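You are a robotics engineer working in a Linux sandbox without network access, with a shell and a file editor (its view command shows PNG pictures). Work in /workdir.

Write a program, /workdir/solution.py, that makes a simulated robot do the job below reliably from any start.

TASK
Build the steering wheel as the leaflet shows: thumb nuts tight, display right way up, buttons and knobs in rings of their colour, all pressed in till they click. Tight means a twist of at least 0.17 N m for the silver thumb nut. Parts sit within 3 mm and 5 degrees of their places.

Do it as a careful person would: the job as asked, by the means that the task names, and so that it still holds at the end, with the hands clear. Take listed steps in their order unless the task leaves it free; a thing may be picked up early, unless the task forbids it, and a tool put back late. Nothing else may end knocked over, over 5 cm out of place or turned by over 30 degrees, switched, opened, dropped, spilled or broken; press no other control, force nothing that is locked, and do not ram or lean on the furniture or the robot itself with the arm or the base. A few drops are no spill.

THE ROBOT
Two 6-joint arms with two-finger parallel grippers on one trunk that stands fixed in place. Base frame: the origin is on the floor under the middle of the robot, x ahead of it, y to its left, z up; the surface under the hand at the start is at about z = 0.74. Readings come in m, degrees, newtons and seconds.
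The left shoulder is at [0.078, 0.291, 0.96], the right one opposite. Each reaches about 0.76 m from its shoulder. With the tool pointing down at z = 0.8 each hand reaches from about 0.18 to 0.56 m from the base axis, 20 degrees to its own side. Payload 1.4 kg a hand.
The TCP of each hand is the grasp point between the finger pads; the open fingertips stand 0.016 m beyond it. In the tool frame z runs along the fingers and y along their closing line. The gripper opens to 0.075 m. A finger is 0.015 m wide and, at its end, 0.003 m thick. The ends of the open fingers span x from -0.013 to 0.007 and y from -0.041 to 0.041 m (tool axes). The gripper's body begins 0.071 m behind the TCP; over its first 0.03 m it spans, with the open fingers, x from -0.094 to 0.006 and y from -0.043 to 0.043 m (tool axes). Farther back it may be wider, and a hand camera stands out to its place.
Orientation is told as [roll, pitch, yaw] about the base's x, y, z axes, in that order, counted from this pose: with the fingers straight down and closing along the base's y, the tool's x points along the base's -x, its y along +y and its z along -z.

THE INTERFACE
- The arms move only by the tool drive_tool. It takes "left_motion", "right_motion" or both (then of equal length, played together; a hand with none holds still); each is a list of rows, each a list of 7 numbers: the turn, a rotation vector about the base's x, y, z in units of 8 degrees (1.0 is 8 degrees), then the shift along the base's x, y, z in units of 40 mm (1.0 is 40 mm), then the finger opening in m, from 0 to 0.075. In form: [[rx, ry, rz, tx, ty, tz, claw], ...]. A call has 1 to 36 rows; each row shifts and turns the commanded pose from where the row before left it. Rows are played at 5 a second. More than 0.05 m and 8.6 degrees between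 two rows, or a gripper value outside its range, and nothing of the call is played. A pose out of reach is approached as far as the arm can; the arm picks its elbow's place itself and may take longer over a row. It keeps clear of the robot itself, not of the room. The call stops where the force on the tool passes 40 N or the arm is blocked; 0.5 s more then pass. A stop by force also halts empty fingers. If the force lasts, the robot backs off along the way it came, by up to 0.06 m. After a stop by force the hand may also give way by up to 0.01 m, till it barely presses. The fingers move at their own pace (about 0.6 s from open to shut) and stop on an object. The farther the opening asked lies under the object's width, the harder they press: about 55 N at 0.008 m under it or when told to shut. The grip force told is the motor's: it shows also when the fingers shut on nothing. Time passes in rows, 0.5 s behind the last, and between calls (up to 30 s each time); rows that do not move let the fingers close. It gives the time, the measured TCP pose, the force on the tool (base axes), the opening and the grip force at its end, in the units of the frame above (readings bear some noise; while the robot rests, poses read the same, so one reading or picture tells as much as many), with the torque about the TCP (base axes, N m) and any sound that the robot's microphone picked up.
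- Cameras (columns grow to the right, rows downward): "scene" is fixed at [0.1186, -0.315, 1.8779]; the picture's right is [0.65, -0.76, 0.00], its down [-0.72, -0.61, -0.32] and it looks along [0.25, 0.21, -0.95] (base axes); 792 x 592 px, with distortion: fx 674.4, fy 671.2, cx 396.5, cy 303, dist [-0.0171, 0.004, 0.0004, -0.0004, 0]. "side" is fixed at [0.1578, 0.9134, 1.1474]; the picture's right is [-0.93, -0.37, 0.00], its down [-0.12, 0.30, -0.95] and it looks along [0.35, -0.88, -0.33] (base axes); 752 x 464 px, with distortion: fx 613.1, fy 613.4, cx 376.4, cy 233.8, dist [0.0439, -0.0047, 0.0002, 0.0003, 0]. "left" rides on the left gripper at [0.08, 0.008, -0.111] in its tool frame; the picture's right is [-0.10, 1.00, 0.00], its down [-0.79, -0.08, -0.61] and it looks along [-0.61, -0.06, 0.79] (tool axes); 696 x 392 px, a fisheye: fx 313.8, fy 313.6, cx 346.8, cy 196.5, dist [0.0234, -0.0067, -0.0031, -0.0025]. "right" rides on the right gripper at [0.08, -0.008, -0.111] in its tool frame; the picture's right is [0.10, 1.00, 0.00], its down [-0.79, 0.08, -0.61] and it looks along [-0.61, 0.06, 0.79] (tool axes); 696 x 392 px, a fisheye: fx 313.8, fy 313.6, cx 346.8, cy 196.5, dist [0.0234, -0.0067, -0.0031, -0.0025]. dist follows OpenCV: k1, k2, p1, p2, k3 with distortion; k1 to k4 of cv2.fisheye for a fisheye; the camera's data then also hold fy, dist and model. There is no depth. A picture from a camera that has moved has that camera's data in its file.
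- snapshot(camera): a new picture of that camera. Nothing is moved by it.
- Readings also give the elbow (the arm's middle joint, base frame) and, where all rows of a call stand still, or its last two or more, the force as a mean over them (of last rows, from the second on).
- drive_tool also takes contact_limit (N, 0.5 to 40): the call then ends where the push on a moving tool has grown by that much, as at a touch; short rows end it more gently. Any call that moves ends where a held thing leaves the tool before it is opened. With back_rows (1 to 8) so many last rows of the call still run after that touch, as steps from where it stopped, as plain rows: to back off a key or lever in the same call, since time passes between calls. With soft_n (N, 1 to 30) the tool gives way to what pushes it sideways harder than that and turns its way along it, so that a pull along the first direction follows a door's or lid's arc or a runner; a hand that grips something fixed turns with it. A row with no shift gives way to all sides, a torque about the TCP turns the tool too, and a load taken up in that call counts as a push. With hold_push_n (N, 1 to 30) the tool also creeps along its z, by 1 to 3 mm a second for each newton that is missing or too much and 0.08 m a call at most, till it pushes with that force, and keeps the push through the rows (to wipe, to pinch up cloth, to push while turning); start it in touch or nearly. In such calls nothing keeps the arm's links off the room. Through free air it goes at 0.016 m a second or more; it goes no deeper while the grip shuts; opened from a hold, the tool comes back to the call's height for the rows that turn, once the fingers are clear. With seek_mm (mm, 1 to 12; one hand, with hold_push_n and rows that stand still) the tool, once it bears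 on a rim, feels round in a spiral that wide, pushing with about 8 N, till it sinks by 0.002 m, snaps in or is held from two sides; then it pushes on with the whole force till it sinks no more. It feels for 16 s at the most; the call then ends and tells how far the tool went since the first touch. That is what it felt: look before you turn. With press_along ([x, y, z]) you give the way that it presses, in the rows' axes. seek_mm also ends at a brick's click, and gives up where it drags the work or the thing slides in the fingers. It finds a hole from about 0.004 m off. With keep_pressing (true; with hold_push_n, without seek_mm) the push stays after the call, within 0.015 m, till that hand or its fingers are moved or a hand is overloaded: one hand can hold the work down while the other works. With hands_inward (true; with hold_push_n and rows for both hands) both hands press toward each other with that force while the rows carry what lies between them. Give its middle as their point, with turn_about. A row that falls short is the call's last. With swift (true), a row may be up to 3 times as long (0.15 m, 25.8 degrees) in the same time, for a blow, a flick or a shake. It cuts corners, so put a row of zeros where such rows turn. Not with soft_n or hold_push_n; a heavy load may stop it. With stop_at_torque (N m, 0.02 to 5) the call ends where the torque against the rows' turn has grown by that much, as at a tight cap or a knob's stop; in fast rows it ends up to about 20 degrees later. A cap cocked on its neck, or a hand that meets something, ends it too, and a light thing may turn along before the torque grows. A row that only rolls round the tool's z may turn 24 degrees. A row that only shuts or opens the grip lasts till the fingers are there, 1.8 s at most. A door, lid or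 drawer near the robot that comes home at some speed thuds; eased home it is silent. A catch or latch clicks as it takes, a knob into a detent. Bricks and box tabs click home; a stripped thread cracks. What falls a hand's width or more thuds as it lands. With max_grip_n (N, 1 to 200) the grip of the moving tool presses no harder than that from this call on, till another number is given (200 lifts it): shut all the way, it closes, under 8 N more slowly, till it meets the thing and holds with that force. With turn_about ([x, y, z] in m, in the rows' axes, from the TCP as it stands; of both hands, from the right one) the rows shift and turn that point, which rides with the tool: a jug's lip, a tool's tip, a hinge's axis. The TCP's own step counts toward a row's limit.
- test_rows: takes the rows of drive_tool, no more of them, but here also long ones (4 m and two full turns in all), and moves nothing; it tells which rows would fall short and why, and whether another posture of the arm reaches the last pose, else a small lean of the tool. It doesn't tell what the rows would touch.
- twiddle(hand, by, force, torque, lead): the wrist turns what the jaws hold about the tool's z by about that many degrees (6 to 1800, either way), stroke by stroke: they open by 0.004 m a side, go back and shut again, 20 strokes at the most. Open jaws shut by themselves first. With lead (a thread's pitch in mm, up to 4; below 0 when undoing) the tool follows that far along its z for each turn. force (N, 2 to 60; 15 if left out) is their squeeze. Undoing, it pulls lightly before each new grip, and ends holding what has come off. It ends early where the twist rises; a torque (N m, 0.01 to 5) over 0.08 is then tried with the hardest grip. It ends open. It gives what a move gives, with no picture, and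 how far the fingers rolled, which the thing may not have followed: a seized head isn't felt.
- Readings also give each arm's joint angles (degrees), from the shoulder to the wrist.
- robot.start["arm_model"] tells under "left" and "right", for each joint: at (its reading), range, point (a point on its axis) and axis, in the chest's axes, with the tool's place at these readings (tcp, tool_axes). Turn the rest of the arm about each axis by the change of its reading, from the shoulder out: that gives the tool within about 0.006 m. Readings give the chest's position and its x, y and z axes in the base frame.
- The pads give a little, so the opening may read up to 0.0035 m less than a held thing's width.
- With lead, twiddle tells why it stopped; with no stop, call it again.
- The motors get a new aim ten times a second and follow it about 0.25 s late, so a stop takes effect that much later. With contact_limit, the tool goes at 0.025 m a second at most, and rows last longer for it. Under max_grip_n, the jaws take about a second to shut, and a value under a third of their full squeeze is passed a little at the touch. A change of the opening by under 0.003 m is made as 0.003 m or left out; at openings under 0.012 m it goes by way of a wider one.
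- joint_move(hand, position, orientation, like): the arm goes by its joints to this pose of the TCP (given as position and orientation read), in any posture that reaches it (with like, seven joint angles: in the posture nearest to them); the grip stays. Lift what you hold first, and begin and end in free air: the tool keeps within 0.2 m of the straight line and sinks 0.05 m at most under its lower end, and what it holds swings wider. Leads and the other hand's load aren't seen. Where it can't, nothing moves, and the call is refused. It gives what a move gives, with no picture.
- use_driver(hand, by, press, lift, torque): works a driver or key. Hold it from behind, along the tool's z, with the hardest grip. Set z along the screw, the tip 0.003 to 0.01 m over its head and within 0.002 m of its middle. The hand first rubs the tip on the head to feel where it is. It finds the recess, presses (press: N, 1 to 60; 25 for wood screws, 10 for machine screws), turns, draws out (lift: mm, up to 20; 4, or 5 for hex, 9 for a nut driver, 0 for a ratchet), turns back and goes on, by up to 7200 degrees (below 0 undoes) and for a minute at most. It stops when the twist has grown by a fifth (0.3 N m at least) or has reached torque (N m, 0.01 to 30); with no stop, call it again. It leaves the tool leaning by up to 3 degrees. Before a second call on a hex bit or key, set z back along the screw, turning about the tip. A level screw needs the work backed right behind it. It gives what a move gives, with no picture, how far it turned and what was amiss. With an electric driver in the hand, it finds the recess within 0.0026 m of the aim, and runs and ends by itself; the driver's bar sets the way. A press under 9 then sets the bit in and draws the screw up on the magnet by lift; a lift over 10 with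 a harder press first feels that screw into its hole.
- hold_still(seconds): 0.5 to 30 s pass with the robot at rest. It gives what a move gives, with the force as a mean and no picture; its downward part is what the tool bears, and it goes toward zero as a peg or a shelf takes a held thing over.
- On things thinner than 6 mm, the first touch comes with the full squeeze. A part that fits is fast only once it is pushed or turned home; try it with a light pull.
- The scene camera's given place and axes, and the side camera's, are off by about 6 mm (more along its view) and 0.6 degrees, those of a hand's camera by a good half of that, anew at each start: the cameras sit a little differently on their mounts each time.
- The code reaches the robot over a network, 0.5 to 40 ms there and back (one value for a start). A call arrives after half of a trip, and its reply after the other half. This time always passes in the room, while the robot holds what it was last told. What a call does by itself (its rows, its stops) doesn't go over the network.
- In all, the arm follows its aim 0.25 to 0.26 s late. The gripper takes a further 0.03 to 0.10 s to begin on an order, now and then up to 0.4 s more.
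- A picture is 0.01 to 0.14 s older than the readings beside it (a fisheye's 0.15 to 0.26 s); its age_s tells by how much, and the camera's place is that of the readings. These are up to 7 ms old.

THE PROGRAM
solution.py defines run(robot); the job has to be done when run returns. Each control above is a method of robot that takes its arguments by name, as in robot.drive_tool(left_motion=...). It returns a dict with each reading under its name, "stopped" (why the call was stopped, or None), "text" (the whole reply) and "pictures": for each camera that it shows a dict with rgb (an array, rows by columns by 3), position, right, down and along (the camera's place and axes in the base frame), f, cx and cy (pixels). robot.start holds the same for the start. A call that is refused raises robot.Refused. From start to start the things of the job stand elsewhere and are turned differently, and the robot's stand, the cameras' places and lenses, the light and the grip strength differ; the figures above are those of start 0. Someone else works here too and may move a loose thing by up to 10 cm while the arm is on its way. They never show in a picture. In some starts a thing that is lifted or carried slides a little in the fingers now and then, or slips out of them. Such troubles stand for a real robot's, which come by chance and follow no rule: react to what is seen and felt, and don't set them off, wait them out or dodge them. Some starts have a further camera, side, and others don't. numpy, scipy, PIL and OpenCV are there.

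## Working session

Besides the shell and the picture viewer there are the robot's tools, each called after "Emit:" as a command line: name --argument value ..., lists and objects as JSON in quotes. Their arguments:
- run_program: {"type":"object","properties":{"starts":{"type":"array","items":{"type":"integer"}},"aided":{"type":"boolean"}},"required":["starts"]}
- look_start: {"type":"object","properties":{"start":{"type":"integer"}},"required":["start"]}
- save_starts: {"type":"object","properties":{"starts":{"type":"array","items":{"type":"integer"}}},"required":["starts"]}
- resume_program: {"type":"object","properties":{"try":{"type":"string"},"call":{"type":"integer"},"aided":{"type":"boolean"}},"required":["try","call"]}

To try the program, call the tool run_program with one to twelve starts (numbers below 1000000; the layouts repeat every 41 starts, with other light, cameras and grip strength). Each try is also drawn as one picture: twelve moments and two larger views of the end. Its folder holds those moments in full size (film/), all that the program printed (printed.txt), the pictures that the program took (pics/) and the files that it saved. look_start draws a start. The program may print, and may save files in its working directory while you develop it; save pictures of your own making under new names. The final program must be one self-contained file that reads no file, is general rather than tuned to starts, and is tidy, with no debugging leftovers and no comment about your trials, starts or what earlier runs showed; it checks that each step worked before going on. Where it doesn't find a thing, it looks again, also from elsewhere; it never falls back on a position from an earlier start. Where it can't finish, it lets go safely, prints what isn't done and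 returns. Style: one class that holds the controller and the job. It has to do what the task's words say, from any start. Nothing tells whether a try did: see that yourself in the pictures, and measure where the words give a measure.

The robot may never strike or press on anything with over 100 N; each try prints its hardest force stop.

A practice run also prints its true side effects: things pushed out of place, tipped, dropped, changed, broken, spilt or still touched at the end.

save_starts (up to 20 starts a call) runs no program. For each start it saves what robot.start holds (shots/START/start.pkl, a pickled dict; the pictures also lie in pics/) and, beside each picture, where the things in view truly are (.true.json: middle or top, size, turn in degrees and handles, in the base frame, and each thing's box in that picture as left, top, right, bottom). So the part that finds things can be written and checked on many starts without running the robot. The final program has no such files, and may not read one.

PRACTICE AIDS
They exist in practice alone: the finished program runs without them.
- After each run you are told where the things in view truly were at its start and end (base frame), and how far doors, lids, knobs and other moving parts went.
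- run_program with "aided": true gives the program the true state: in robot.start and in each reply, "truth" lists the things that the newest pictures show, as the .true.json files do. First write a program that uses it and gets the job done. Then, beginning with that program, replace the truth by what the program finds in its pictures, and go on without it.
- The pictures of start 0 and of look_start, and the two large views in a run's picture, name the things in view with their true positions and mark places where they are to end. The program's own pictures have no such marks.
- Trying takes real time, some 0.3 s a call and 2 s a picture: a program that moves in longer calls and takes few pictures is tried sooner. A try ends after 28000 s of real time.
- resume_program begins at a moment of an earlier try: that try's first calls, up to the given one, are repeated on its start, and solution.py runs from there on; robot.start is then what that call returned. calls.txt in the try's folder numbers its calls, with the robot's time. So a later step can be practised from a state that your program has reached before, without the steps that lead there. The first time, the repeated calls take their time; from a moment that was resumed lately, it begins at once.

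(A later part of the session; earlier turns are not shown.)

```bash
cd /workdir; cat src/p8_job.py
```

```text
    # ------------------------------------------------------------ moving

    def angles_for(self, hand, T):
        """The joint readings for a true pose; rather than stretch the elbow straight, the tool leans a little."""
        outward = spin("z", heading(T[:3, 3] - shoulder_of(hand)))
        leans = pose(carry(T, PAD)) @ outward @ spin("y", -np.arange(0, 12, 0.2)) @ outward.T @ pose(-carry(T, PAD))
        angles = self.read_angles(hand, leans @ T)
        return angles[np.argmax(np.minimum(angles[:, 2], LOWEST_ANGLES[2] + 0.02))]

    def told_for(self, hand, T):
        return arm_pose(hand, self.angles_for(hand, T))[0]

    def drive(self, hand, path, trust=0.0, **options):
        """Plays a row for each of these read poses. Trust says how far the reading at the end tells where the arm rests."""
        steps = np.array([step_between(A, B) for A, B in zip([self.aim[hand], *path], path)])
        rows = np.column_stack([np.degrees(steps[:, 3:]) / 8, steps[:, :3] / 0.04, np.full(len(path), self.opening[hand])])
        self.parked.discard(hand)
        for first in range(0, len(rows), 36):
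            self.take_reading(self.robot.drive_tool(**{hand + "_motion": rows[first:first + 36].tolist()}, **options))
            if self.reading["stopped"] or any("out of reach" in key for key in self.reading):
                trust = 1.0
                break
        self.aim[hand] = nudge(path[-1], trust * step_between(path[-1], told_tool(self.reading, hand)))
        if self.held and self.held["hand"] == hand and self.reading[hand + "_grip_width"] < 0.55 * self.held["width"]:
            name = self.held["part"]["name"]
            self.let_go(self.where(name))
            self.known.discard(name)
            raise Trouble(f"the {name} slipped out of the fingers")
        return self.reading

    def glide(self, hand, T, pace=0.12, trust=0.7, **options):
        """Goes straight to a true pose; pace is the share of a full row that each row may take."""
        step = step_between(self.aim[hand], self.told_for(hand, T))
        path = [nudge(self.aim[hand], share * step) for share in eased(row_length(step) / pace)]
        return self.drive(hand, path + path[-1:], trust, **options)

    def sink(self, hand, T, pace=0.12):
        """Glides down to a true pose, but no farther than to a firm touch."""
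        return self.glide(hand, T, pace, contact_limit=15)

    def obstacles(self, but=()):
        boxes = list(self.blocks)
        for name in sorted(self.known - set(but)):
            if self.carrier[name] is None:
                boxes += boxes_of(self.things[name]["shape"], self.where(name))
        return boxes

    def spikes(self):
        return carry(self.where("jig"), self.things["jig"]["spikes"]) if "jig" in self.known else np.zeros((1, 3))

    def gap_to_robot(self, hand, poses, points):
        """How far these points on the tool stay off the robot, truly and as its readings have it."""
        told = arm_pose(hand, self.read_angles(hand, poses))[0]
        return np.minimum(clearance(poses, points, ROBOT_BOXES, 0.03), clearance(told, points, ROBOT_BOXES, 0.03))

    def travel(self, hand, T):
        """Goes to a true pose by way of the joints, rising and swinging out as far as it takes to clear everything."""
        points = np.concatenate(gripper_points(self.opening[hand]))
        if self.held and self.held["hand"] == hand:
            part = self.held["part"]
            points = np.concatenate([points, carry(self.value[part["name"]], corners_of(part["shape"])[::3])])
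        boxes, ends = self.obstacles(), np.array([self.tool(hand), T])
        best, floor = None, ends[:, 2, 3].min()
        for height, bulge in itertools.product(np.arange(floor, max(floor + 0.01, 1.02), 0.02), (0.0, 0.06)):
            raised = [self.angles_for(hand, lifted(end, height)) for end in ends]
            halfway = self.true_arm(hand, np.mean(raised, 0))[0]
            halfway[:2, 3] += bulge * unit(halfway[:3, 3] - shoulder_of(hand))[:2]
            corners = np.array([self.angles[hand], raised[0], self.read_angles(hand, halfway), raised[1], self.angles_for(hand, T)])
            corners[1:] = np.clip(corners[1:], LOWEST_ANGLES + 0.02, HIGHEST_ANGLES - 0.02)
            legs = [np.linspace(a, b, int(np.degrees(abs(b - a)).max() / 3) + 2)[1:] for a, b in zip(corners, corners[1:])]
            crossing = self.true_arm(hand, np.concatenate([corners[1:2], *legs[1:3]]))[0]
            gap = min(clearance(crossing, points, boxes).min(), lowest(crossing, points).min() - TABLE,
                      gap_to_spikes(crossing, self.opening[hand], self.spikes()).min(),
                      self.gap_to_robot(hand, crossing, points).min() * 3)
            if best is None or gap > best[0] + 1 * MM:
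                best = gap, legs
            if gap > 0.025:
                break
        way = [self.aim[hand], *arm_pose(hand, np.concatenate(best[1]))[0]]
        steps = [step_between(A, B) for A, B in zip(way, way[1:])]
        ends = np.cumsum([row_length(step) for step in steps])
        places = np.interp(eased(ends[-1] / 0.9) * ends[-1], np.r_[0, ends], np.arange(len(way)))
        path = [nudge(way[index], (place - index) * steps[index])
                for place, index in zip(places, np.minimum(places.astype(int), len(steps) - 1))]
        if self.drive(hand, path + path[-1:], 0.4)["stopped"]:
            raise Trouble("the arm was stopped on its way")

    def grasp(self, hand, opening):
        self.opening[hand] = min(opening, WIDE_OPEN)
        return self.drive(hand, [self.aim[hand]])[hand + "_grip_width"]

    def park(self, hand):
        if hand not in self.parked:
            self.travel(hand, tool_pose((0.17, 0.56 * side_of(hand), 0.97), 70 * side_of(hand), 8))
            self.parked.add(hand)

    def rise(self, hand, height, pace=0.4):
        self.glide(hand, shift(z=height) @ self.tool(hand), pace)

    def withdraw(self, hand):
        """Draws the fingers clear of what they were at; beside the robot's shelf they go on to above it."""
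        self.glide(hand, pose(0.04 * way_out(self.tool(hand))) @ self.tool(hand), 0.4)
        x, _, z = self.tool(hand)[:3, 3]
        if x < SHELF_FRONT + 0.08 and z < SHELF_TOP:
            self.glide(hand, lifted(self.tool(hand), SHELF_TOP + 0.02), 0.4)

    def push(self, hand, force, rows=6, **options):
        """Presses straight down with this force."""
        return self.drive(hand, [self.aim[hand]] * rows, 1.0, hold_push_n=force, press_along=[0, 0, -1], **options)

    def touch_down(self, hand, distance):
        """Comes to rest gently on what lies about this far below."""
        floor, rows = self.tool(hand)[2, 3] - distance - 0.012, int(distance / 0.003) + 4
        for _ in range(10):
            height = self.tool(hand)[2, 3]
            self.push(hand, 3, rows)
            rows = 6
            if not floor < self.tool(hand)[2, 3] < height - 1.5 * MM:
                return

    def press(self, hand, name, most):
        """Presses straight down on a part from a touch, ever harder until it clicks or up to this force, and eases off.
        The wrist is soft, so each joint is aimed beyond its place by as much as it gives under that force."""
        angles = arm_angles(hand, self.aim[hand])
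        give = -GIVE * joint_effects(arm_pose(hand, angles)[1], carry(self.aim[hand], PAD))[2]
        for force in range(6, most + 1, 6):
            self.drive(hand, arm_pose(hand, angles + np.outer((force - 3, force, force), give))[0])
            if name in self.clicked or self.reading["stopped"]:
                break
        step = step_between(self.aim[hand], arm_pose(hand, angles + min(force, 7) * give)[0])
        self.drive(hand, [nudge(self.aim[hand], share * step) for share in eased(row_length(step) / 0.3)], 1.0)

    # ------------------------------------------------------------ planning

    def ease(self, hand, poses, openings, boxes, rise=0.035):
        """How easily the hand takes each of these poses and rises from it: 1 with room to spare, below 0 not at all."""
        room = np.minimum(*(joint_room(self.read_angles(hand, shift(z=z) @ poses)) for z in (0.0, rise)))
        result = np.minimum(room / 16, 1.0)
        sizes = np.round(np.broadcast_to(openings, len(poses)) / 0.003)
        for size in np.unique(sizes[result > 0]):
            chosen = (result > 0) & (sizes == size)
            tools, (tips, shanks, body) = poses[chosen], gripper_points(size * 0.003)
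            finger_gap = np.minimum.reduce([clearance(shift(z=3 * MM) @ tools, tips, boxes, 0.005), lowest(tools, tips) - TABLE + 3 * MM,
                                            clearance(tools, shanks, boxes, 0.005), lowest(tools, shanks) - TABLE + 1 * MM])
            body_gap = np.minimum.reduce([clearance(tools, body, boxes, 0.016), lowest(tools, body) - TABLE,
                                          gap_to_spikes(tools, size * 0.003, self.spikes()) - 3 * MM,
                                          self.gap_to_robot(hand, tools, np.concatenate([tips, shanks, body])) - 4 * MM])
            result[chosen] = np.minimum.reduce([result[chosen], finger_gap / 0.004, body_gap / 0.015])
        return result

    def is_blind(self, hand, poses):
        """Whether the hand's camera does not see these poses of the tool from a little over them."""
        return is_behind_shelf((poses @ self.value[hand + " camera"])[..., :3, 3] + 0.022 * UP, poses[..., :3, 3])

    def costs(self, hand, places, ways, boxes, spare=SPARE, least=0.1, rise=0.035):
        """What it costs to hold a part at each place in each of these ways, with the fingers open by spare more."""
        poses = (places[:, None] @ ways["poses"]).reshape(-1, 4, 4)
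        ease = self.ease(hand, poses, opening_for(poses, np.tile(ways["widths"], len(places)), spare), boxes, rise)
        cost = 1.5 * (1 - ease) ** 2 + 0.06 * abs(arm_angles(hand, poses)[:, 5]) + np.where(ease > least, 0.0, np.inf)
        cost += 0.5 * self.is_blind(hand, poses)
        return cost.reshape(len(places), len(ways["poses"]))

    def taking_costs(self, hand, part, places, ways, boxes):
        """The same for a part's own holds, which are made for a part that stands level or for a round one that lies."""
        suits = np.where(ways["lying"], lies(part, places)[:, None], places[:, 2:3, 2] > 0.97)
        return np.where(suits, self.costs(hand, places, ways, boxes) + ways["fault"], np.inf)

    def seats(self, part):
        return self.seat_of(part) @ spin("z", part["turns"])

    def seating_costs(self, hand, part, ways, boxes):
        """What it costs to seat a part in each of its turns and each of these ways."""
        raised = {**ways, "poses": shift(z=overhang(ways)) @ ways["poses"]}
        engages = (ways["poses"][:, 2, 2] < -0.22) & (overhang(ways) < part["depth"] - 1.5 * MM)
        return np.where(engages, self.costs(hand, self.seats(part), raised, boxes, 0.008, 0.22, min(part["depth"] + 0.007, 0.035)), np.inf)

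    def assembly(self, part):
        """Boxes around all that is built before a part's turn."""
        earlier = self.parts[:[item["name"] for item in self.parts].index(part["name"])]
        return [box for item in earlier if item["kind"] != part["kind"] or item["kind"] == "plate"
                for box in boxes_of(item["shape"], self.seat_of(item))]

    def free_places(self, part):
        """Poses on bare bench, among the other things and in reach, in which a part may be laid down.
        One that is too far over to be stood up is tipped so far that it falls the right way."""
        points, corners = GRID[::6, ::6].reshape(-1, 3), corners_of(part["shape"])
        size = np.linalg.norm(corners[:, :2], axis=1).max()
        boxes = self.obstacles([part["name"]]) + self.assembly(self.parts[-1]) + ROBOT_BOXES
        room = cv2.distanceTransform(self.bare.astype(np.uint8), cv2.DIST_L2, 5)[::6, ::6].ravel() * GRID_STEP
        room = np.minimum(room, clearance(pose(points), np.zeros((1, 3)), boxes, 0.2))
        reach = np.min([abs(np.linalg.norm((points - shoulder_of(hand))[:, :2], axis=1) - 0.33) for hand in HANDS], axis=0)
        merit = np.where((room > 0.022 + 0.3 * size) & (reach < 0.25), np.minimum(room - size, 0.045) - reach / 10, -np.inf)
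        rests = [part["rests"][index] for index in part["lay"]]
        uprightness = self.resting(part)[2, 2]
        if is_round(part) and uprightness < -0.5:
            rests.append(shift(z=2 * MM) @ rests[-1] @ spin("y", 13))
        elif is_long(part) and uprightness < 0.6:
            tipped = spin("x", np.array([52, -52, 90, -90])) if uprightness > -0.5 else spin("y", np.array([62, -62, 73, -73, 180]))
            rests += list(shift(z=6 * MM - lowest(tipped, corners)) @ tipped)
        rests = [spin("z", yaw) @ rest for rest in rests for yaw in ((0,) if is_round(part) and not lies(part, rest) else range(0, 360, 20))]
        places = []
        while len(places) < 24 * len(rests) and merit.max() > -np.inf:
            point = points[merit.argmax()]
            places += [pose(point) @ rest for rest in rests]
            merit[np.linalg.norm(points - point, axis=1) < 0.055] = -np.inf
        places = np.array(places).reshape(-1, 4, 4)
        return places[clearance(places, np.concatenate([corners, corners / 2]), boxes) > 0.014]

    def stopovers(self, part, boxes):
        """Free places for a part, and what it costs to bring it from each to its seat, with one more stop at most."""
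        places, ways, tables = self.free_places(part), part["holds"], []
        for hand in HANDS:
            seating, useful = self.seating_costs(hand, part, ways, boxes).min(0), ways["lying"].copy()
            for cost in (seating + ways["fault"], ways["fault"] + 0.3 * self.random.random(len(seating))):
                useful[np.argsort(cost)[:40]] = True
            tables.append((self.taking_costs(hand, part, places, some(ways, useful), boxes), seating[useful]))
        taking, seating = (np.concatenate(column, -1) for column in zip(*tables))
        onward = (taking + (taking + seating).min(1, keepdims=True)).min(0, initial=np.inf) + DETOUR
        return places, (taking + np.minimum(seating, onward)).min(1) + DETOUR

    def plan(self, part, aside, favourite=None):
        """The hand and the hold to take a part with, for its seat or for a place from which it is easier to; None if there is none."""
        T, now = self.resting(part), self.obstacles([part["name"]])
        later, options = now + self.assembly(part) * aside, []

        def offer(hand, ways, costs, straight):
            costs = costs + 0.3 * (favourite == other(hand))
            for failed_hand, failed in self.failed_holds[part["name"]]:
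                costs += 0.8 * (failed_hand == hand) * (np.linalg.norm((T @ ways["poses"] - failed) * (1, 1, 1, 30), axis=(1, 2)) < 0.7)
            if len(costs):
                options.append({**some(ways, costs.argmin()), "hand": hand, "cost": costs.min(), "straight": straight})

        def cheapest():
            return min(options, key=lambda option: option["cost"], default={"cost": np.inf})

        taking = {hand: self.taking_costs(hand, part, T[None], part["holds"], now)[0] for hand in HANDS}
        for hand in HANDS * (not aside):
            offer(hand, part["holds"], taking[hand] + self.seating_costs(hand, part, part["holds"], now).min(0), True)
        if cheapest()["cost"] > DETOUR + 0.4 and min(costs.min() for costs in taking.values()) < np.inf:
            places, remaining = self.stopovers(part, later)
            for hand in HANDS:
                best = np.argsort(taking[hand])[:min(60, np.isfinite(taking[hand]).sum())]
                laying = self.costs(hand, places, some(part["holds"], best), later) + remaining[:, None]
                offer(hand, some(part["holds"], best), taking[hand][best] + laying.min(0, initial=np.inf), False)
        if cheapest()["cost"] > 2.2 and "core" in part:
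            ways = rough_holds(part, T, top_under(T[:3, 3], self.tops())[0])
            for hand in HANDS:
                offer(hand, ways, self.costs(hand, T[None], ways, now)[0] + ways["fault"] + 2.0, False)
        return cheapest() if cheapest()["cost"] < np.inf else None

    def plan_load(self, aside):
        """Where to take the held part: a free place, or None for its seat."""
        hand, part = self.held["hand"], self.held["part"]
        way, boxes = self.load_way(), self.obstacles() + self.assembly(part) * aside
        straight = self.seating_costs(hand, part, way, boxes).min() if self.held["square"] and not aside else np.inf
        if straight < 1.0:
            return None
        places, remaining = self.stopovers(part, boxes)
        laying = self.costs(hand, places, way, boxes)[:, 0] + np.minimum(remaining, 9.0 - 4 * places[:, 2, 2])
        for tried in self.tried_places[part["name"]]:
            laying += 0.5 * (np.linalg.norm((places - tried) * (1, 1, 1, 10), axis=(1, 2)) < 0.7)
        if min(straight, laying.min(initial=np.inf)) == np.inf:
            raise Trouble(f"the {part['name']} is held askew")
        return None if straight < laying.min(initial=np.inf) else places[laying.argmin()]

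    def plan_drag(self, part):
        """The hand, its first pose and its way for dragging a part, and where that part will end as it trails behind.
        The taller the part, the nearer its middle the fingers must bear, or it tips."""
        T, boxes, corners = self.resting(part), self.obstacles([part["name"]]), corners_of(part["shape"])
        top, long = np.r_[self.centre(part)[:2], carry(T, corners)[:, 2].max()], is_long(part)
        rim, drags, options = np.zeros((1, 3)), [], []
        if "top" in part and T[2, 2] > 0.9:
            outline, height, _ = part["top"]
            rim = (carry(T, halo(outline, height, -8)) - top) * (1, 1, 0)
            rim *= (30 - height) * MM / max(abs(rim).max(), 0.03)
        for angle, length, share in itertools.product(range(0, 360, 15), (0.03, 0.05, 0.07), (1, -1 if long else 0.4)):
            move = carry(spin("z", angle), (length, 0, 0))
            lead = share * (unit(T[:3, 0] * (1, 1, 0)) * 0.028 if long else rim[np.argmax(rim @ move)])
            tail, path = top - lead, []
            for spot in np.linspace(top + lead, top + lead + move, 8):
                tail = spot - unit(spot - tail) * 2 * np.linalg.norm(lead)
                path.append(pose(spot) @ spin("z", long * (heading(spot - tail) - heading(lead))) @ pose(-top - lead) @ T)
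            gaps = clearance(np.array(path), corners, boxes, 0.004)
            if gaps.min() >= gaps[0] and unit(lead) @ unit(move) > -0.4:
                for hand in HANDS:
                    out = (path[-1][:3, 3] - shoulder_of(hand)) * (1, 1, 0)
                    effort = abs(np.linalg.norm(out) - 0.35) + 0.07 * long * abs(unit(out) @ path[-1][:3, 1])
                    drags.append((effort + 0.01 * self.random.random(), hand, top + lead, move, path[-1]))
        leans = touching(tool_pose((0, 0, 0), *combinations(range(0, 360, 15), range(-20, 51, 10), range(-70, 71, 10))))
        for effort, hand, spot, move, end in sorted(drags, key=lambda drag: drag[0])[:24]:
            costs = self.costs(hand, pose(np.linspace(spot, spot + move, 3)), {"poses": leans, "widths": np.zeros(len(leans))}, boxes, 0.0)
            costs = costs.max(0) + leans[:, 2, 2]
            options.append((costs.min() + 30 * effort, hand, pose(spot) @ leans[costs.argmin()], move, end))
        best = min(options, key=lambda option: option[0], default=[np.inf])
        if best[0] == np.inf:
            raise Trouble(f"no hand reaches the {part['name']}")
        return best[1:]

    def load_way(self):
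        return one_way(inverse(self.value[self.held["part"]["name"]]), self.held["width"])

    def is_hemmed_in(self, part):
        """Whether what is built before a part's turn would cover it or make it hard to take."""
        gone = [item["name"] for item in self.parts if item["kind"] != part["kind"] or item["kind"] == "plate"] + [part["name"]]
        now, built, T = self.obstacles(gone), self.assembly(part), self.resting(part)
        rough = rough_holds(part, T, top_under(T[:3, 3], self.tops())[0]) if "core" in part else some(part["holds"], [])

        def easiest(boxes):
            return min(np.r_[self.taking_costs(hand, part, T[None], part["holds"], boxes)[0],
                             self.costs(hand, T[None], rough, boxes)[0] + rough["fault"] + DETOUR].min() for hand in HANDS)

        return clearance(T[None], corners_of(part["shape"]), built)[0] < 0.002 or easiest(now + built) >= max(easiest(now) + 0.3, 1.0)
```

```bash
cd /workdir; cat src/p9_steps.py
```

```text
    # ------------------------------------------------------------ taking and laying down

    def locate(self, part, aside):
        """Looks closely at a part with the hand that is to take it, and gives the plan for that."""
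        if part["name"] not in self.known:
            self.search([part])
        if part["name"] not in self.known:
            raise Trouble(f"the {part['name']} is nowhere to be seen")
        way, looked = self.plan(part, aside), []
        hand = way["hand"] if way else min(HANDS, key=lambda hand: np.linalg.norm(self.centre(part) - shoulder_of(hand)))
        while hand not in looked:
            looked.append(hand)
            self.take_turn(hand)
            self.inspect(hand, part)
            way = self.plan(part, aside, hand)
            hand = way["hand"] if way else hand
        self.take_turn(hand)
        return way

    def approach(self, hand, name, hold, opening):
        """Brings the tool to just over a pose on a thing, looking at that thing on the way down."""
        def above(height):
            T = self.resting(self.things[name]) @ hold
            return pose(height * way_out(T)) @ T

        self.grasp(hand, opening)
        self.travel(hand, above(0.045))
        for height in (0.022, 0.011):
            if not self.see(hand, name) and not self.is_blind(hand, above(0.0)):
                raise Trouble(f"the {name} does not show under the fingers")
            self.sink(hand, above(height), 0.15)
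        return above

    def hover(self, hand, T, point):
        """Creeps up to a true pose until this point on the tool is over its place, and gives the step that is left there."""
        for _ in range(4):
            self.sink(hand, T, 0.05)
            miss = step_between(self.tool(hand) @ pose(point), T @ pose(point))
            if np.linalg.norm(miss[:2]) < 1 * MM:
                break
        return miss

    def draw_out(self, hand, part):
        """Moves a part that has just been taken out from under the work or the robot's shelf."""
        T = self.where(part["name"])
        higher = [name for name in self.seated if self.where(name)[2, 3] > T[2, 3] + 5 * MM]
        boxes = self.obstacles(self.known - set(higher))[len(self.blocks):] + ROBOT_BOXES
        angles, lengths = combinations(range(0, 360, 30), np.arange(0, 0.06, 0.005))
        moves = pose(spin("z", angles)[:, :3, 0] * lengths[:, None])
        gaps = clearance(moves @ T, corners_of(part["shape"]), boxes, 0.012)
        best = np.argmax(gaps - lengths / 10)
        if lengths[best] > 0:
            self.rise(hand, 0.009, 0.2)
            self.glide(hand, moves[best] @ self.tool(hand), 0.2)

    def pick(self, part, way):
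        """Takes a part in the planned way, lifts it and sees how it sits in the fingers."""
        name, hand, hold = part["name"], way["hand"], self.resting(part) @ way["poses"]
        opening = float(opening_for(hold, way["widths"]))
        self.failed_holds[name].append((hand, hold))
        above = self.approach(hand, name, way["poses"], opening)
        self.sink(hand, above(0.0))
        if self.tool(hand)[2, 3] > above(0.007)[2, 3]:
            raise Trouble(f"the fingers met something beside the {name}")
        source, width = self.resting(part), self.grasp(hand, 0.0)
        in_hand = inverse(self.tool(hand)) @ source
        least = 2 * part["core"][2] if is_long(part) else part["holds"]["widths"].min()
        if not 0.8 * least - 1 * MM < width < 1.1 * way["widths"] + 3 * MM:
            self.grasp(hand, opening)
            if width < 3 * MM:
                self.false_places.append(self.centre(part))
            raise Trouble(f"the fingers did not shut on the {name}")
        self.believe(name, in_hand, spread_of(1.5, 1.5, 1.5, 2, 3, 2), hand)
        self.overturned.discard(name)
        self.misfits.discard(name)
        self.held = {"hand": hand, "part": part, "width": width, "source": source, "taken at": self.tool(hand), "square": False}
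        if source[2, 3] > TABLE + 0.018 and "blocks" in part:
            self.blocks.append(box_around(carry(source, at_height(part["blocks"], 0) * MM), heading(source[:3, 0])))
        self.draw_out(hand, part)
        self.rise(hand, 0.035, 0.3)
        self.held["width"] = self.reading[hand + "_grip_width"]
        view, square = self.snap(hand), squared(part, in_hand, self.held["width"])
        if square is not None:
            to_beat = -1.0 if alike(part, in_hand, square) else self.measure(view, name)["merit"] - 0.1
            self.believe(name, square, spread_of(1.5, 1.0, 1.5, 1.5, 3, 1.5), hand)
            self.held["square"] = self.measure(view, name)["merit"] > to_beat
        if not self.held["square"]:
            self.believe(name, in_hand, spread_of(1.5, 1.5, 1.5, 3, 3, 3), hand)
        self.observe(view, name, SLIDE if self.held["square"] else spread_of(3, 3, 3, 12, 12, 12))
        self.failed_holds[name].pop()
        self.clicked.discard(name)

    def drag(self, part):
        """Draws a part that no hand can take into easier reach, with the shut fingers on its top."""
        name, T = part["name"], self.resting(part)
        hand, start, move, end = self.plan_drag(part)
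        self.take_turn(hand)
        above = self.approach(hand, name, inverse(T) @ start, 0.0)
        self.hover(hand, shift(z=5 * MM) @ above(0.0), PAD)
        self.touch_down(hand, 0.005)
        self.glide(hand, pose(1.15 * move) @ self.tool(hand), 0.1, 1.0, hold_push_n=5, press_along=[0, 0, -1])
        self.withdraw(hand)
        self.believe(name, end, spread_of(20, 20, 3, 5, 5, 20))

    def load_at(self, T, height=0.0):
        """The tool's pose that puts the held part this high over the pose T."""
        return shift(z=height) @ T @ inverse(self.value[self.held["part"]["name"]])

    def let_go(self, T):
        """The held part is at T from now on."""
        self.believe(self.held["part"]["name"], T, spread_of(3, 3, 3, 3, 3, 5), anchor=self.held["hand"] + " fingers")
        self.held = None

    def release(self, T):
        hand, width = self.held["hand"], self.held["width"]
        self.let_go(T)
        self.grasp(hand, width + 0.011)
        self.withdraw(hand)

    def lay_down(self, place):
        """Sets the held part down at this pose, by feel."""
        hand, name = self.held["hand"], self.held["part"]["name"]
        self.tried_places[name].append(place)
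        self.travel(hand, self.load_at(place, 0.03))
        self.observe(self.snap(hand), name, SLIDE)
        self.sink(hand, self.load_at(place, 0.012))
        self.touch_down(hand, 0.012)
        if self.where(name)[2, 3] > place[2, 3] + 0.01:
            self.blocks.append(box_around(carry(place, corners_of(self.things[name]["shape"]))))
            raise Trouble(f"something is in the way under the {name}")
        self.release(place)

    # ------------------------------------------------------------ seating

    def see_base(self, view):
        return self.observe(view, self.base(), spread_of(0.6, 0.6, 0.3, 0.2, 0.2, 0.5))

    def look_at_work(self, hand):
        """Measures the held part and the work in one view, and tells whether the work showed."""
        view, name = self.snap(hand), self.held["part"]["name"]
        self.loosen(name, spread_of(0.2, 0.1, 0.2, 0.2, 0.4, 0.2))
        self.observe(view, name, SLIDE)
        return self.see_base(view)

    def height_over_seat(self):
        """How high the held part is over its seat, as read and as seen; the arm may be bent by a load, so nothing is learnt."""
        hand, part = self.held["hand"], self.held["part"]
        value, spread = dict(self.value), self.spread.copy()
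        read = step_between(self.seat_of(part), self.where(part["name"]))
        self.loosen(hand + " play", np.eye(6) * PLAY ** 2)
        self.look_at_work(hand)
        seen = step_between(self.seat_of(part), self.where(part["name"]))
        self.value, self.spread = value, spread
        return (read[2] + seen[2]) / 2 if np.linalg.norm(seen[:2]) < 8 * MM else np.inf

    def insert(self):
        """Brings the held part over its seat and lets it find its way in."""
        hand, part = self.held["hand"], self.held["part"]
        name, depth, plate = part["name"], part["depth"], part["kind"] == "plate"
        proud = 0.0 if plate else max(part["proud"], overhang(self.load_way())[0])
        twist = spin("z", part["turns"][self.seating_costs(hand, part, self.load_way(), self.obstacles()).argmin()])

        def above(height):
            """A leaning tool slides forward when it touches, so it aims a little short."""
            T = self.load_at(self.seat_of(part) @ twist, depth + height)
            return shift(*-4 * MM * T[:2, 2] * np.linalg.norm(T[:2, 2])) @ T

        def is_in(share):
            return name in self.clicked or self.height_over_seat() < proud + share * (depth - proud)

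        top = max(0.04, self.seat_of(part)[2, 3] + 0.085 - (above(0.0) @ self.value[hand + " camera"])[2, 3])
        self.travel(hand, above(top))
        self.brought.add(name)
        for width in (5, 7, 9, 9):
            seen = self.look_at_work(hand)
            for height in (top / 2, 0.009):
                self.sink(hand, above(height), 0.15)
                seen |= self.look_at_work(hand)
            if not seen:
                self.distrust(hand)
                raise Trouble(f"the seat of the {name} does not show")
            aside = shift(*self.random.normal(0, 1.3 * MM, 2) * (plate and width > 5))
            miss = self.hover(hand, aside @ above(0.004), self.value[name][:3, 3])
            if np.linalg.norm(miss[:2]) < 4 * MM and np.linalg.norm(miss[3:]) < math.radians(9):
                self.touch_down(hand, depth - proud + 0.004)
                if is_in(0.35):
                    return
                self.push(hand, 8, 2, seek_mm=width)
                if is_in(0.4 if plate else 0.55):
                    return
                self.push(hand, 2)
            self.rise(hand, max(above(0.7 * top)[2, 3] - self.tool(hand)[2, 3], 0.005), 0.15)
        raise Trouble(f"the {name} does not go in")

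    def seat(self):
        """Seats the held part, tries to press it home at once, and lets it go."""
        hand, part = self.held["hand"], self.held["part"]
        self.insert()
        if part["kind"] in CLICKING and part["name"] not in self.clicked:
            self.press(hand, part["name"], 30)
        self.push(hand, 2)
        self.release(self.where(part["name"]))
        return hand

    def seen_at_seat(self, hand, part):
        """How far a part is seen from its seat, in the room's axes; None where it does not show there."""
        view = self.snap(hand)
        self.see_base(view)
        view["camera"], seat = self.where(hand + " camera"), self.seat_of(part)
        screens, doubt = self.screens(view, part["name"]), spread_of(0.6, 0.6, 4, 1.5, 1.5, 1)
        fits = [fit_shape(view, part["shape"], seat, doubt, screens, 6, shift(z=z) @ seat) for z in np.arange(0, 0.013, 0.003)]
        fits = [fit for fit in fits if fit["share"] > part["shows"] and fit["count"] > 15 and fit["pose"][2, 3] > seat[2, 3] - 4.5 * MM]
        return step_between(seat, max(fits, key=lambda fit: fit["share"])["pose"]) if fits else None

    def confirm(self, hand, part):
        """Counts a part as seated if it is seen down at its seat, from where the hand is or from elsewhere; gives its height there."""
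        name = part["name"]
        self.seated.pop(name, None)
        self.known.add(name)
        self.believe(name, self.seat_of(part), spread_of(0.5, 0.5, 0.3, 0.15, 0.15, 1), anchor=self.base())
        for yaw in (None, 50, -50):
            if yaw is not None:
                self.look_at(hand, self.seat_of(part)[:3, 3], yaw, 20, 0.17 + np.linalg.norm(corners_of(part["shape"]), axis=1).max())
            off = self.seen_at_seat(hand, part)
            if off is not None and off[2] < part["proud"] + 3 * MM:
                self.seated[name] = off[2]
                return off[2]
        raise Trouble(f"the {name} does not sit at its seat")

    def reject(self, part):
        """A part sits wrongly at its seat, and has to come off again."""
        del self.seated[part["name"]]
        self.misfits.add(part["name"])

    def press_home(self, part):
        """Presses on a seated part with the shut fingers until it clicks, and gives the hand that did.
        Leaning fingers slide forward as they press, so they begin short of its middle."""
        _, half_width, height = corners_of(part["shape"]).max(0)
        point = self.seat_of(part)[:3, 3] + height * UP
        leans = touching(tool_pose((0, 0, 0), *combinations(ANY_TURN, range(-12, 51, 6))))
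        ahead = leans[:, :3, 2] * (1, 1, 0)
        leans = pose(-0.9 * half_width * ahead * np.linalg.norm(ahead, axis=1, keepdims=True)) @ leans
        way = {"poses": leans, "widths": np.zeros(len(leans))}
        costs = {hand: self.costs(hand, pose([point + 4 * MM * UP]), way, self.obstacles(), 0.0)[0] + 3 * leans[:, 2, 2]
                 + 0.2 * (hand in self.parked) for hand in HANDS}
        hand = min(HANDS, key=lambda hand: costs[hand].min())
        if costs[hand].min() == np.inf:
            raise Trouble(f"no hand can press the {part['name']}")
        on_base = inverse(self.where(self.base())) @ pose(point) @ leans[costs[hand].argmin()]
        self.take_turn(hand)
        self.approach(hand, self.base(), on_base, 0.0)
        self.touch_down(hand, 0.011)
        if part["name"] not in self.clicked:
            self.press(hand, part["name"], 54)
        self.rise(hand, 0.045)
        return hand

    # ------------------------------------------------------------ tightening

    def plan_strokes(self, part):
        """The hand, its hold on a nut that is on its stud, and the yaw about which it can turn that nut and by how much."""
        boxes, options = self.obstacles([part["name"]]), []
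        for hand, hold in itertools.product(HANDS, holds([((0, 0), 0, 22, 0)], [5.5], range(2, 57, 4))["poses"]):
            place = pose(self.seat_of(part)[:3, 3])
            yaws = heading(place[:3, 3] - shoulder_of(hand)) + np.arange(-115, 116, 5)
            free = self.ease(hand, place @ spin("z", yaws) @ hold, 0.036, boxes) > 0.4
            for good, run in itertools.groupby(zip(yaws, free), lambda pair: pair[1]):
                span = [yaw for yaw, _ in run]
                merit = min(span[-1] - span[0], 180) + 200 * -hold[2, 2] - 30 * (hand in self.parked)
                if good and span[-1] - span[0] >= 20:
                    options.append((merit, hand, hold, np.mean(span), min(span[-1] - span[0], 180) / 2))
        if not options:
            raise Trouble(f"no hand can turn the {part['name']}")
        return max(options, key=lambda option: option[0])[1:]

    def tighten(self, part):
        """Runs a nut down stroke by stroke, and tightens it until it holds well over the twist that is asked."""
        name, to_go = part["name"], self.seated[part["name"]] / MM * 360
        if to_go < 2 * 360 and name not in self.efforts:
            self.reject(part)
            self.overturned.add(name)
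            raise Trouble(f"the {name} went on upside down")
        hand, hold, middle, most = self.plan_strokes(part)
        rate = 14 * min(1.0, 0.1 / (0.06 + 0.22 * np.linalg.norm(hold[:2, 2])))
        squeeze, yaw, turned, tight = 0.018, middle, 0.0, False

        def at(angle):
            return pose(self.seat_of(part)[:3, 3]) @ spin("z", angle) @ hold

        def swing(start, end, opening, wait, pace=rate, trust=0.0, **options):
            """Turns the hand about the nut; open fingers go a little higher, clear of the clamp plate."""
            self.opening[hand] = opening
            shares = np.r_[np.zeros(wait), eased(abs(end - start) / pace), [1.0, 1.0] * (trust > 0)]
            lifts = np.where(np.arange(len(shares)) < len(shares) - 2, 4 * MM * (trust > 0), 0.0)
            path = [self.told_for(hand, shift(z=lift) @ at(start + share * (end - start))) for share, lift in zip(shares, lifts)]
            self.drive(hand, path, trust, swift=True, **options)
            return (start + end) / 2 + wrap(heading(self.tool(hand)[:3, 1]) - heading(at((start + end) / 2)[:3, 1]))

        def twists(opening, enough=np.inf):
            """The greatest twist at the wrist after any of some short steps."""
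            steps, found = middle + np.linspace(1, -1, 5) * min(20, most), []
            swing(yaw, steps[0], 0.036, 2, trust=0.4)
            for start, end in zip(steps, steps[1:]):
                reached = swing(start, end, opening, 3 * (not found), 5)
                found.append(self.reading[hand + "_torque"][2])
                if found[-1] > enough or (enough < np.inf and not holds_the_nut()):
                    break
            return reached, max(found)

        def holds_the_nut():
            return self.reading[hand + "_grip_width"] > 0.0193 and self.reading[hand + "_gripper_force"] > 5

        self.take_turn(hand)
        self.approach(hand, self.base(), inverse(self.where(self.base())) @ at(yaw), 0.036)
        self.sink(hand, at(yaw))
        yaw, idle = twists(0.036)
        near_end = name in self.efforts
        self.efforts.append(name)
        while turned < to_go + 4.5 * 360:
            if near_end:
                yaw, twist = twists(squeeze - 3.5 * MM, idle + 0.3)
                tight = twist > idle + 0.3 and holds_the_nut()
                if tight or not holds_the_nut():
                    break
            half = most if turned > 80 else min(most, 25)
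            swing(yaw, middle + half, 0.036, 2, trust=0.4)
            yaw = swing(middle + half, middle - half, squeeze, 2, stop_at_torque=0.24)
            turned += max(middle + half - yaw, 20)
            if self.reading[hand + "_grip_width"] < squeeze + 0.5 * MM and not holds_the_nut():
                break
            squeeze += np.clip((self.reading[hand + "_gripper_force"] - 24) * 0.07 * MM, -0.5 * MM, 0.5 * MM)
            near_end = self.reading["stopped"] or self.reading[hand + "_torque"][2] > idle + 0.2 or turned > min(to_go, 6.3 * 360)
        self.grasp(hand, 0.036)
        self.rise(hand, 0.04)
        if self.confirm(hand, part) > 3 * MM or not tight:
            raise Trouble(f"the {name} is not tight")

    # ------------------------------------------------------------ the job

    def recover(self):
        """Gets the hands clear, and lays down what they hold: at a free place, or else where it was taken."""
        for hand in HANDS:
            if hand not in self.parked:
                self.withdraw(hand)
        if self.held:
            try:
                place = self.plan_load(True)
            except Trouble:
                place = self.held["source"]
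                if self.costs(self.held["hand"], place[None], self.load_way(), [], 0.0, -0.3).min() == np.inf:
                    place = self.held["taken at"] @ self.value[self.held["part"]["name"]]
            self.lay_down(place)

    def set_down(self):
        """Sets the held part down on whatever is under it."""
        for _ in range(2):
            self.touch_down(self.held["hand"], 0.08)
        self.release(self.where(self.held["part"]["name"]))

    def attempt(self, action, *arguments):
        """Tells whether an action went without trouble."""
        try:
            action(*arguments)
        except (Trouble, self.robot.Refused) as trouble:
            print(f"Trouble: {trouble}.")
            return False
        return True

    def advance(self, part, aside):
        """Moves a part on by one step: within reach, to a better place, or to its seat and fast."""
        name = part["name"]
        if name not in self.seated:
            aside = aside or name in self.misfits
            way = self.locate(part, aside)
            if np.linalg.norm(self.where(name)[:3, 3] - self.seat_of(part)[:3, 3]) < part["proud"] + 3 * MM and not aside:
                hand = min(HANDS, key=lambda hand: hand in self.parked)
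            elif way is None:
                return self.drag(part)
            else:
                self.pick(part, way)
                place = self.plan_load(aside)
                if place is not None:
                    return self.lay_down(place)
                hand = self.seat()
            self.confirm(hand, part)
        if part["kind"] == "nut":
            self.tighten(part)
        elif part["kind"] in CLICKING and name not in self.clicked:
            self.confirm(self.press_home(part), part)
            self.efforts.append(name)
            if name not in self.clicked:
                if self.efforts.count(name) % 3 == 0:
                    self.reject(part)
                raise Trouble(f"the {name} did not click")
        self.done.append(name)

    def work_on(self, part, aside=False):
        """Advances a part and tells whether that went well; if not, gets ready for another try."""
        went_well = self.attempt(self.advance, part, aside)
        if not went_well and not any(self.attempt(self.recover) for _ in range(3)) and self.held:
            self.set_down()
        return went_well

    def survey(self):
        self.search(self.fixtures + self.parts)
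        if "jig" not in self.known:
            raise Trouble("the jig is nowhere to be seen")
        corners = np.concatenate([carry(self.where(name), corners_of(self.things[name]["shape"])) for name in self.known])
        among = np.zeros(self.bare.shape, np.uint8)
        cv2.fillConvexPoly(among, cv2.convexHull(((corners - GRID[0, 0])[:, :2] / GRID_STEP).astype(np.int32)), 1)
        self.bare &= among > 0

    def fit(self, parts):
        """Fits the parts of one step, in any order; one that gives trouble waits for the others."""
        waiting = [(part, 18) for part in parts if part["name"] not in self.done]
        while waiting:
            part, patience = waiting.pop(0)
            went_well = self.work_on(part)
            if part["name"] not in self.done and patience > 0:
                waiting.insert(0 if went_well else len(waiting), (part, patience - (1 if went_well else 2)))
            elif part["name"] not in self.done and part["kind"] == "plate":
                raise Trouble(f"the {part['name']} could not be fitted")

    def check_over(self):
        """Looks at the pressed parts once more; one that has come loose or is not at its seat is not done."""
        for part in self.parts:
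            if part["kind"] in CLICKING and part["name"] in self.done:
                hand = min(HANDS, key=lambda hand: hand in self.parked)
                if not (part["name"] in self.clicked and self.attempt(self.confirm, hand, part)):
                    self.done.remove(part["name"])

    def build(self):
        self.survey()
        for part in self.parts:
            for _ in range(4):
                if part["name"] not in self.known or "blocks" in part or not self.is_hemmed_in(part):
                    break
                self.work_on(part, aside=True)
        for _, step in itertools.groupby(self.parts, lambda part: part["name"] if part["kind"] == "plate" else part["kind"]):
            self.fit(step)
        self.check_over()
        self.fit(self.parts)

    def run(self):
        self.attempt(self.build)
        if self.held:
            self.attempt(self.set_down)
        for hand in HANDS:
            if not self.attempt(self.park, hand):
                self.attempt(self.rise, hand, 0.1)
        missing = [part["name"] for part in self.parts if part["name"] not in self.done]
        print("Not done: " + ", ".join(missing) + "." if missing else "The steering wheel is built.")


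def run(robot):
    WheelBuilder(robot).run()
```

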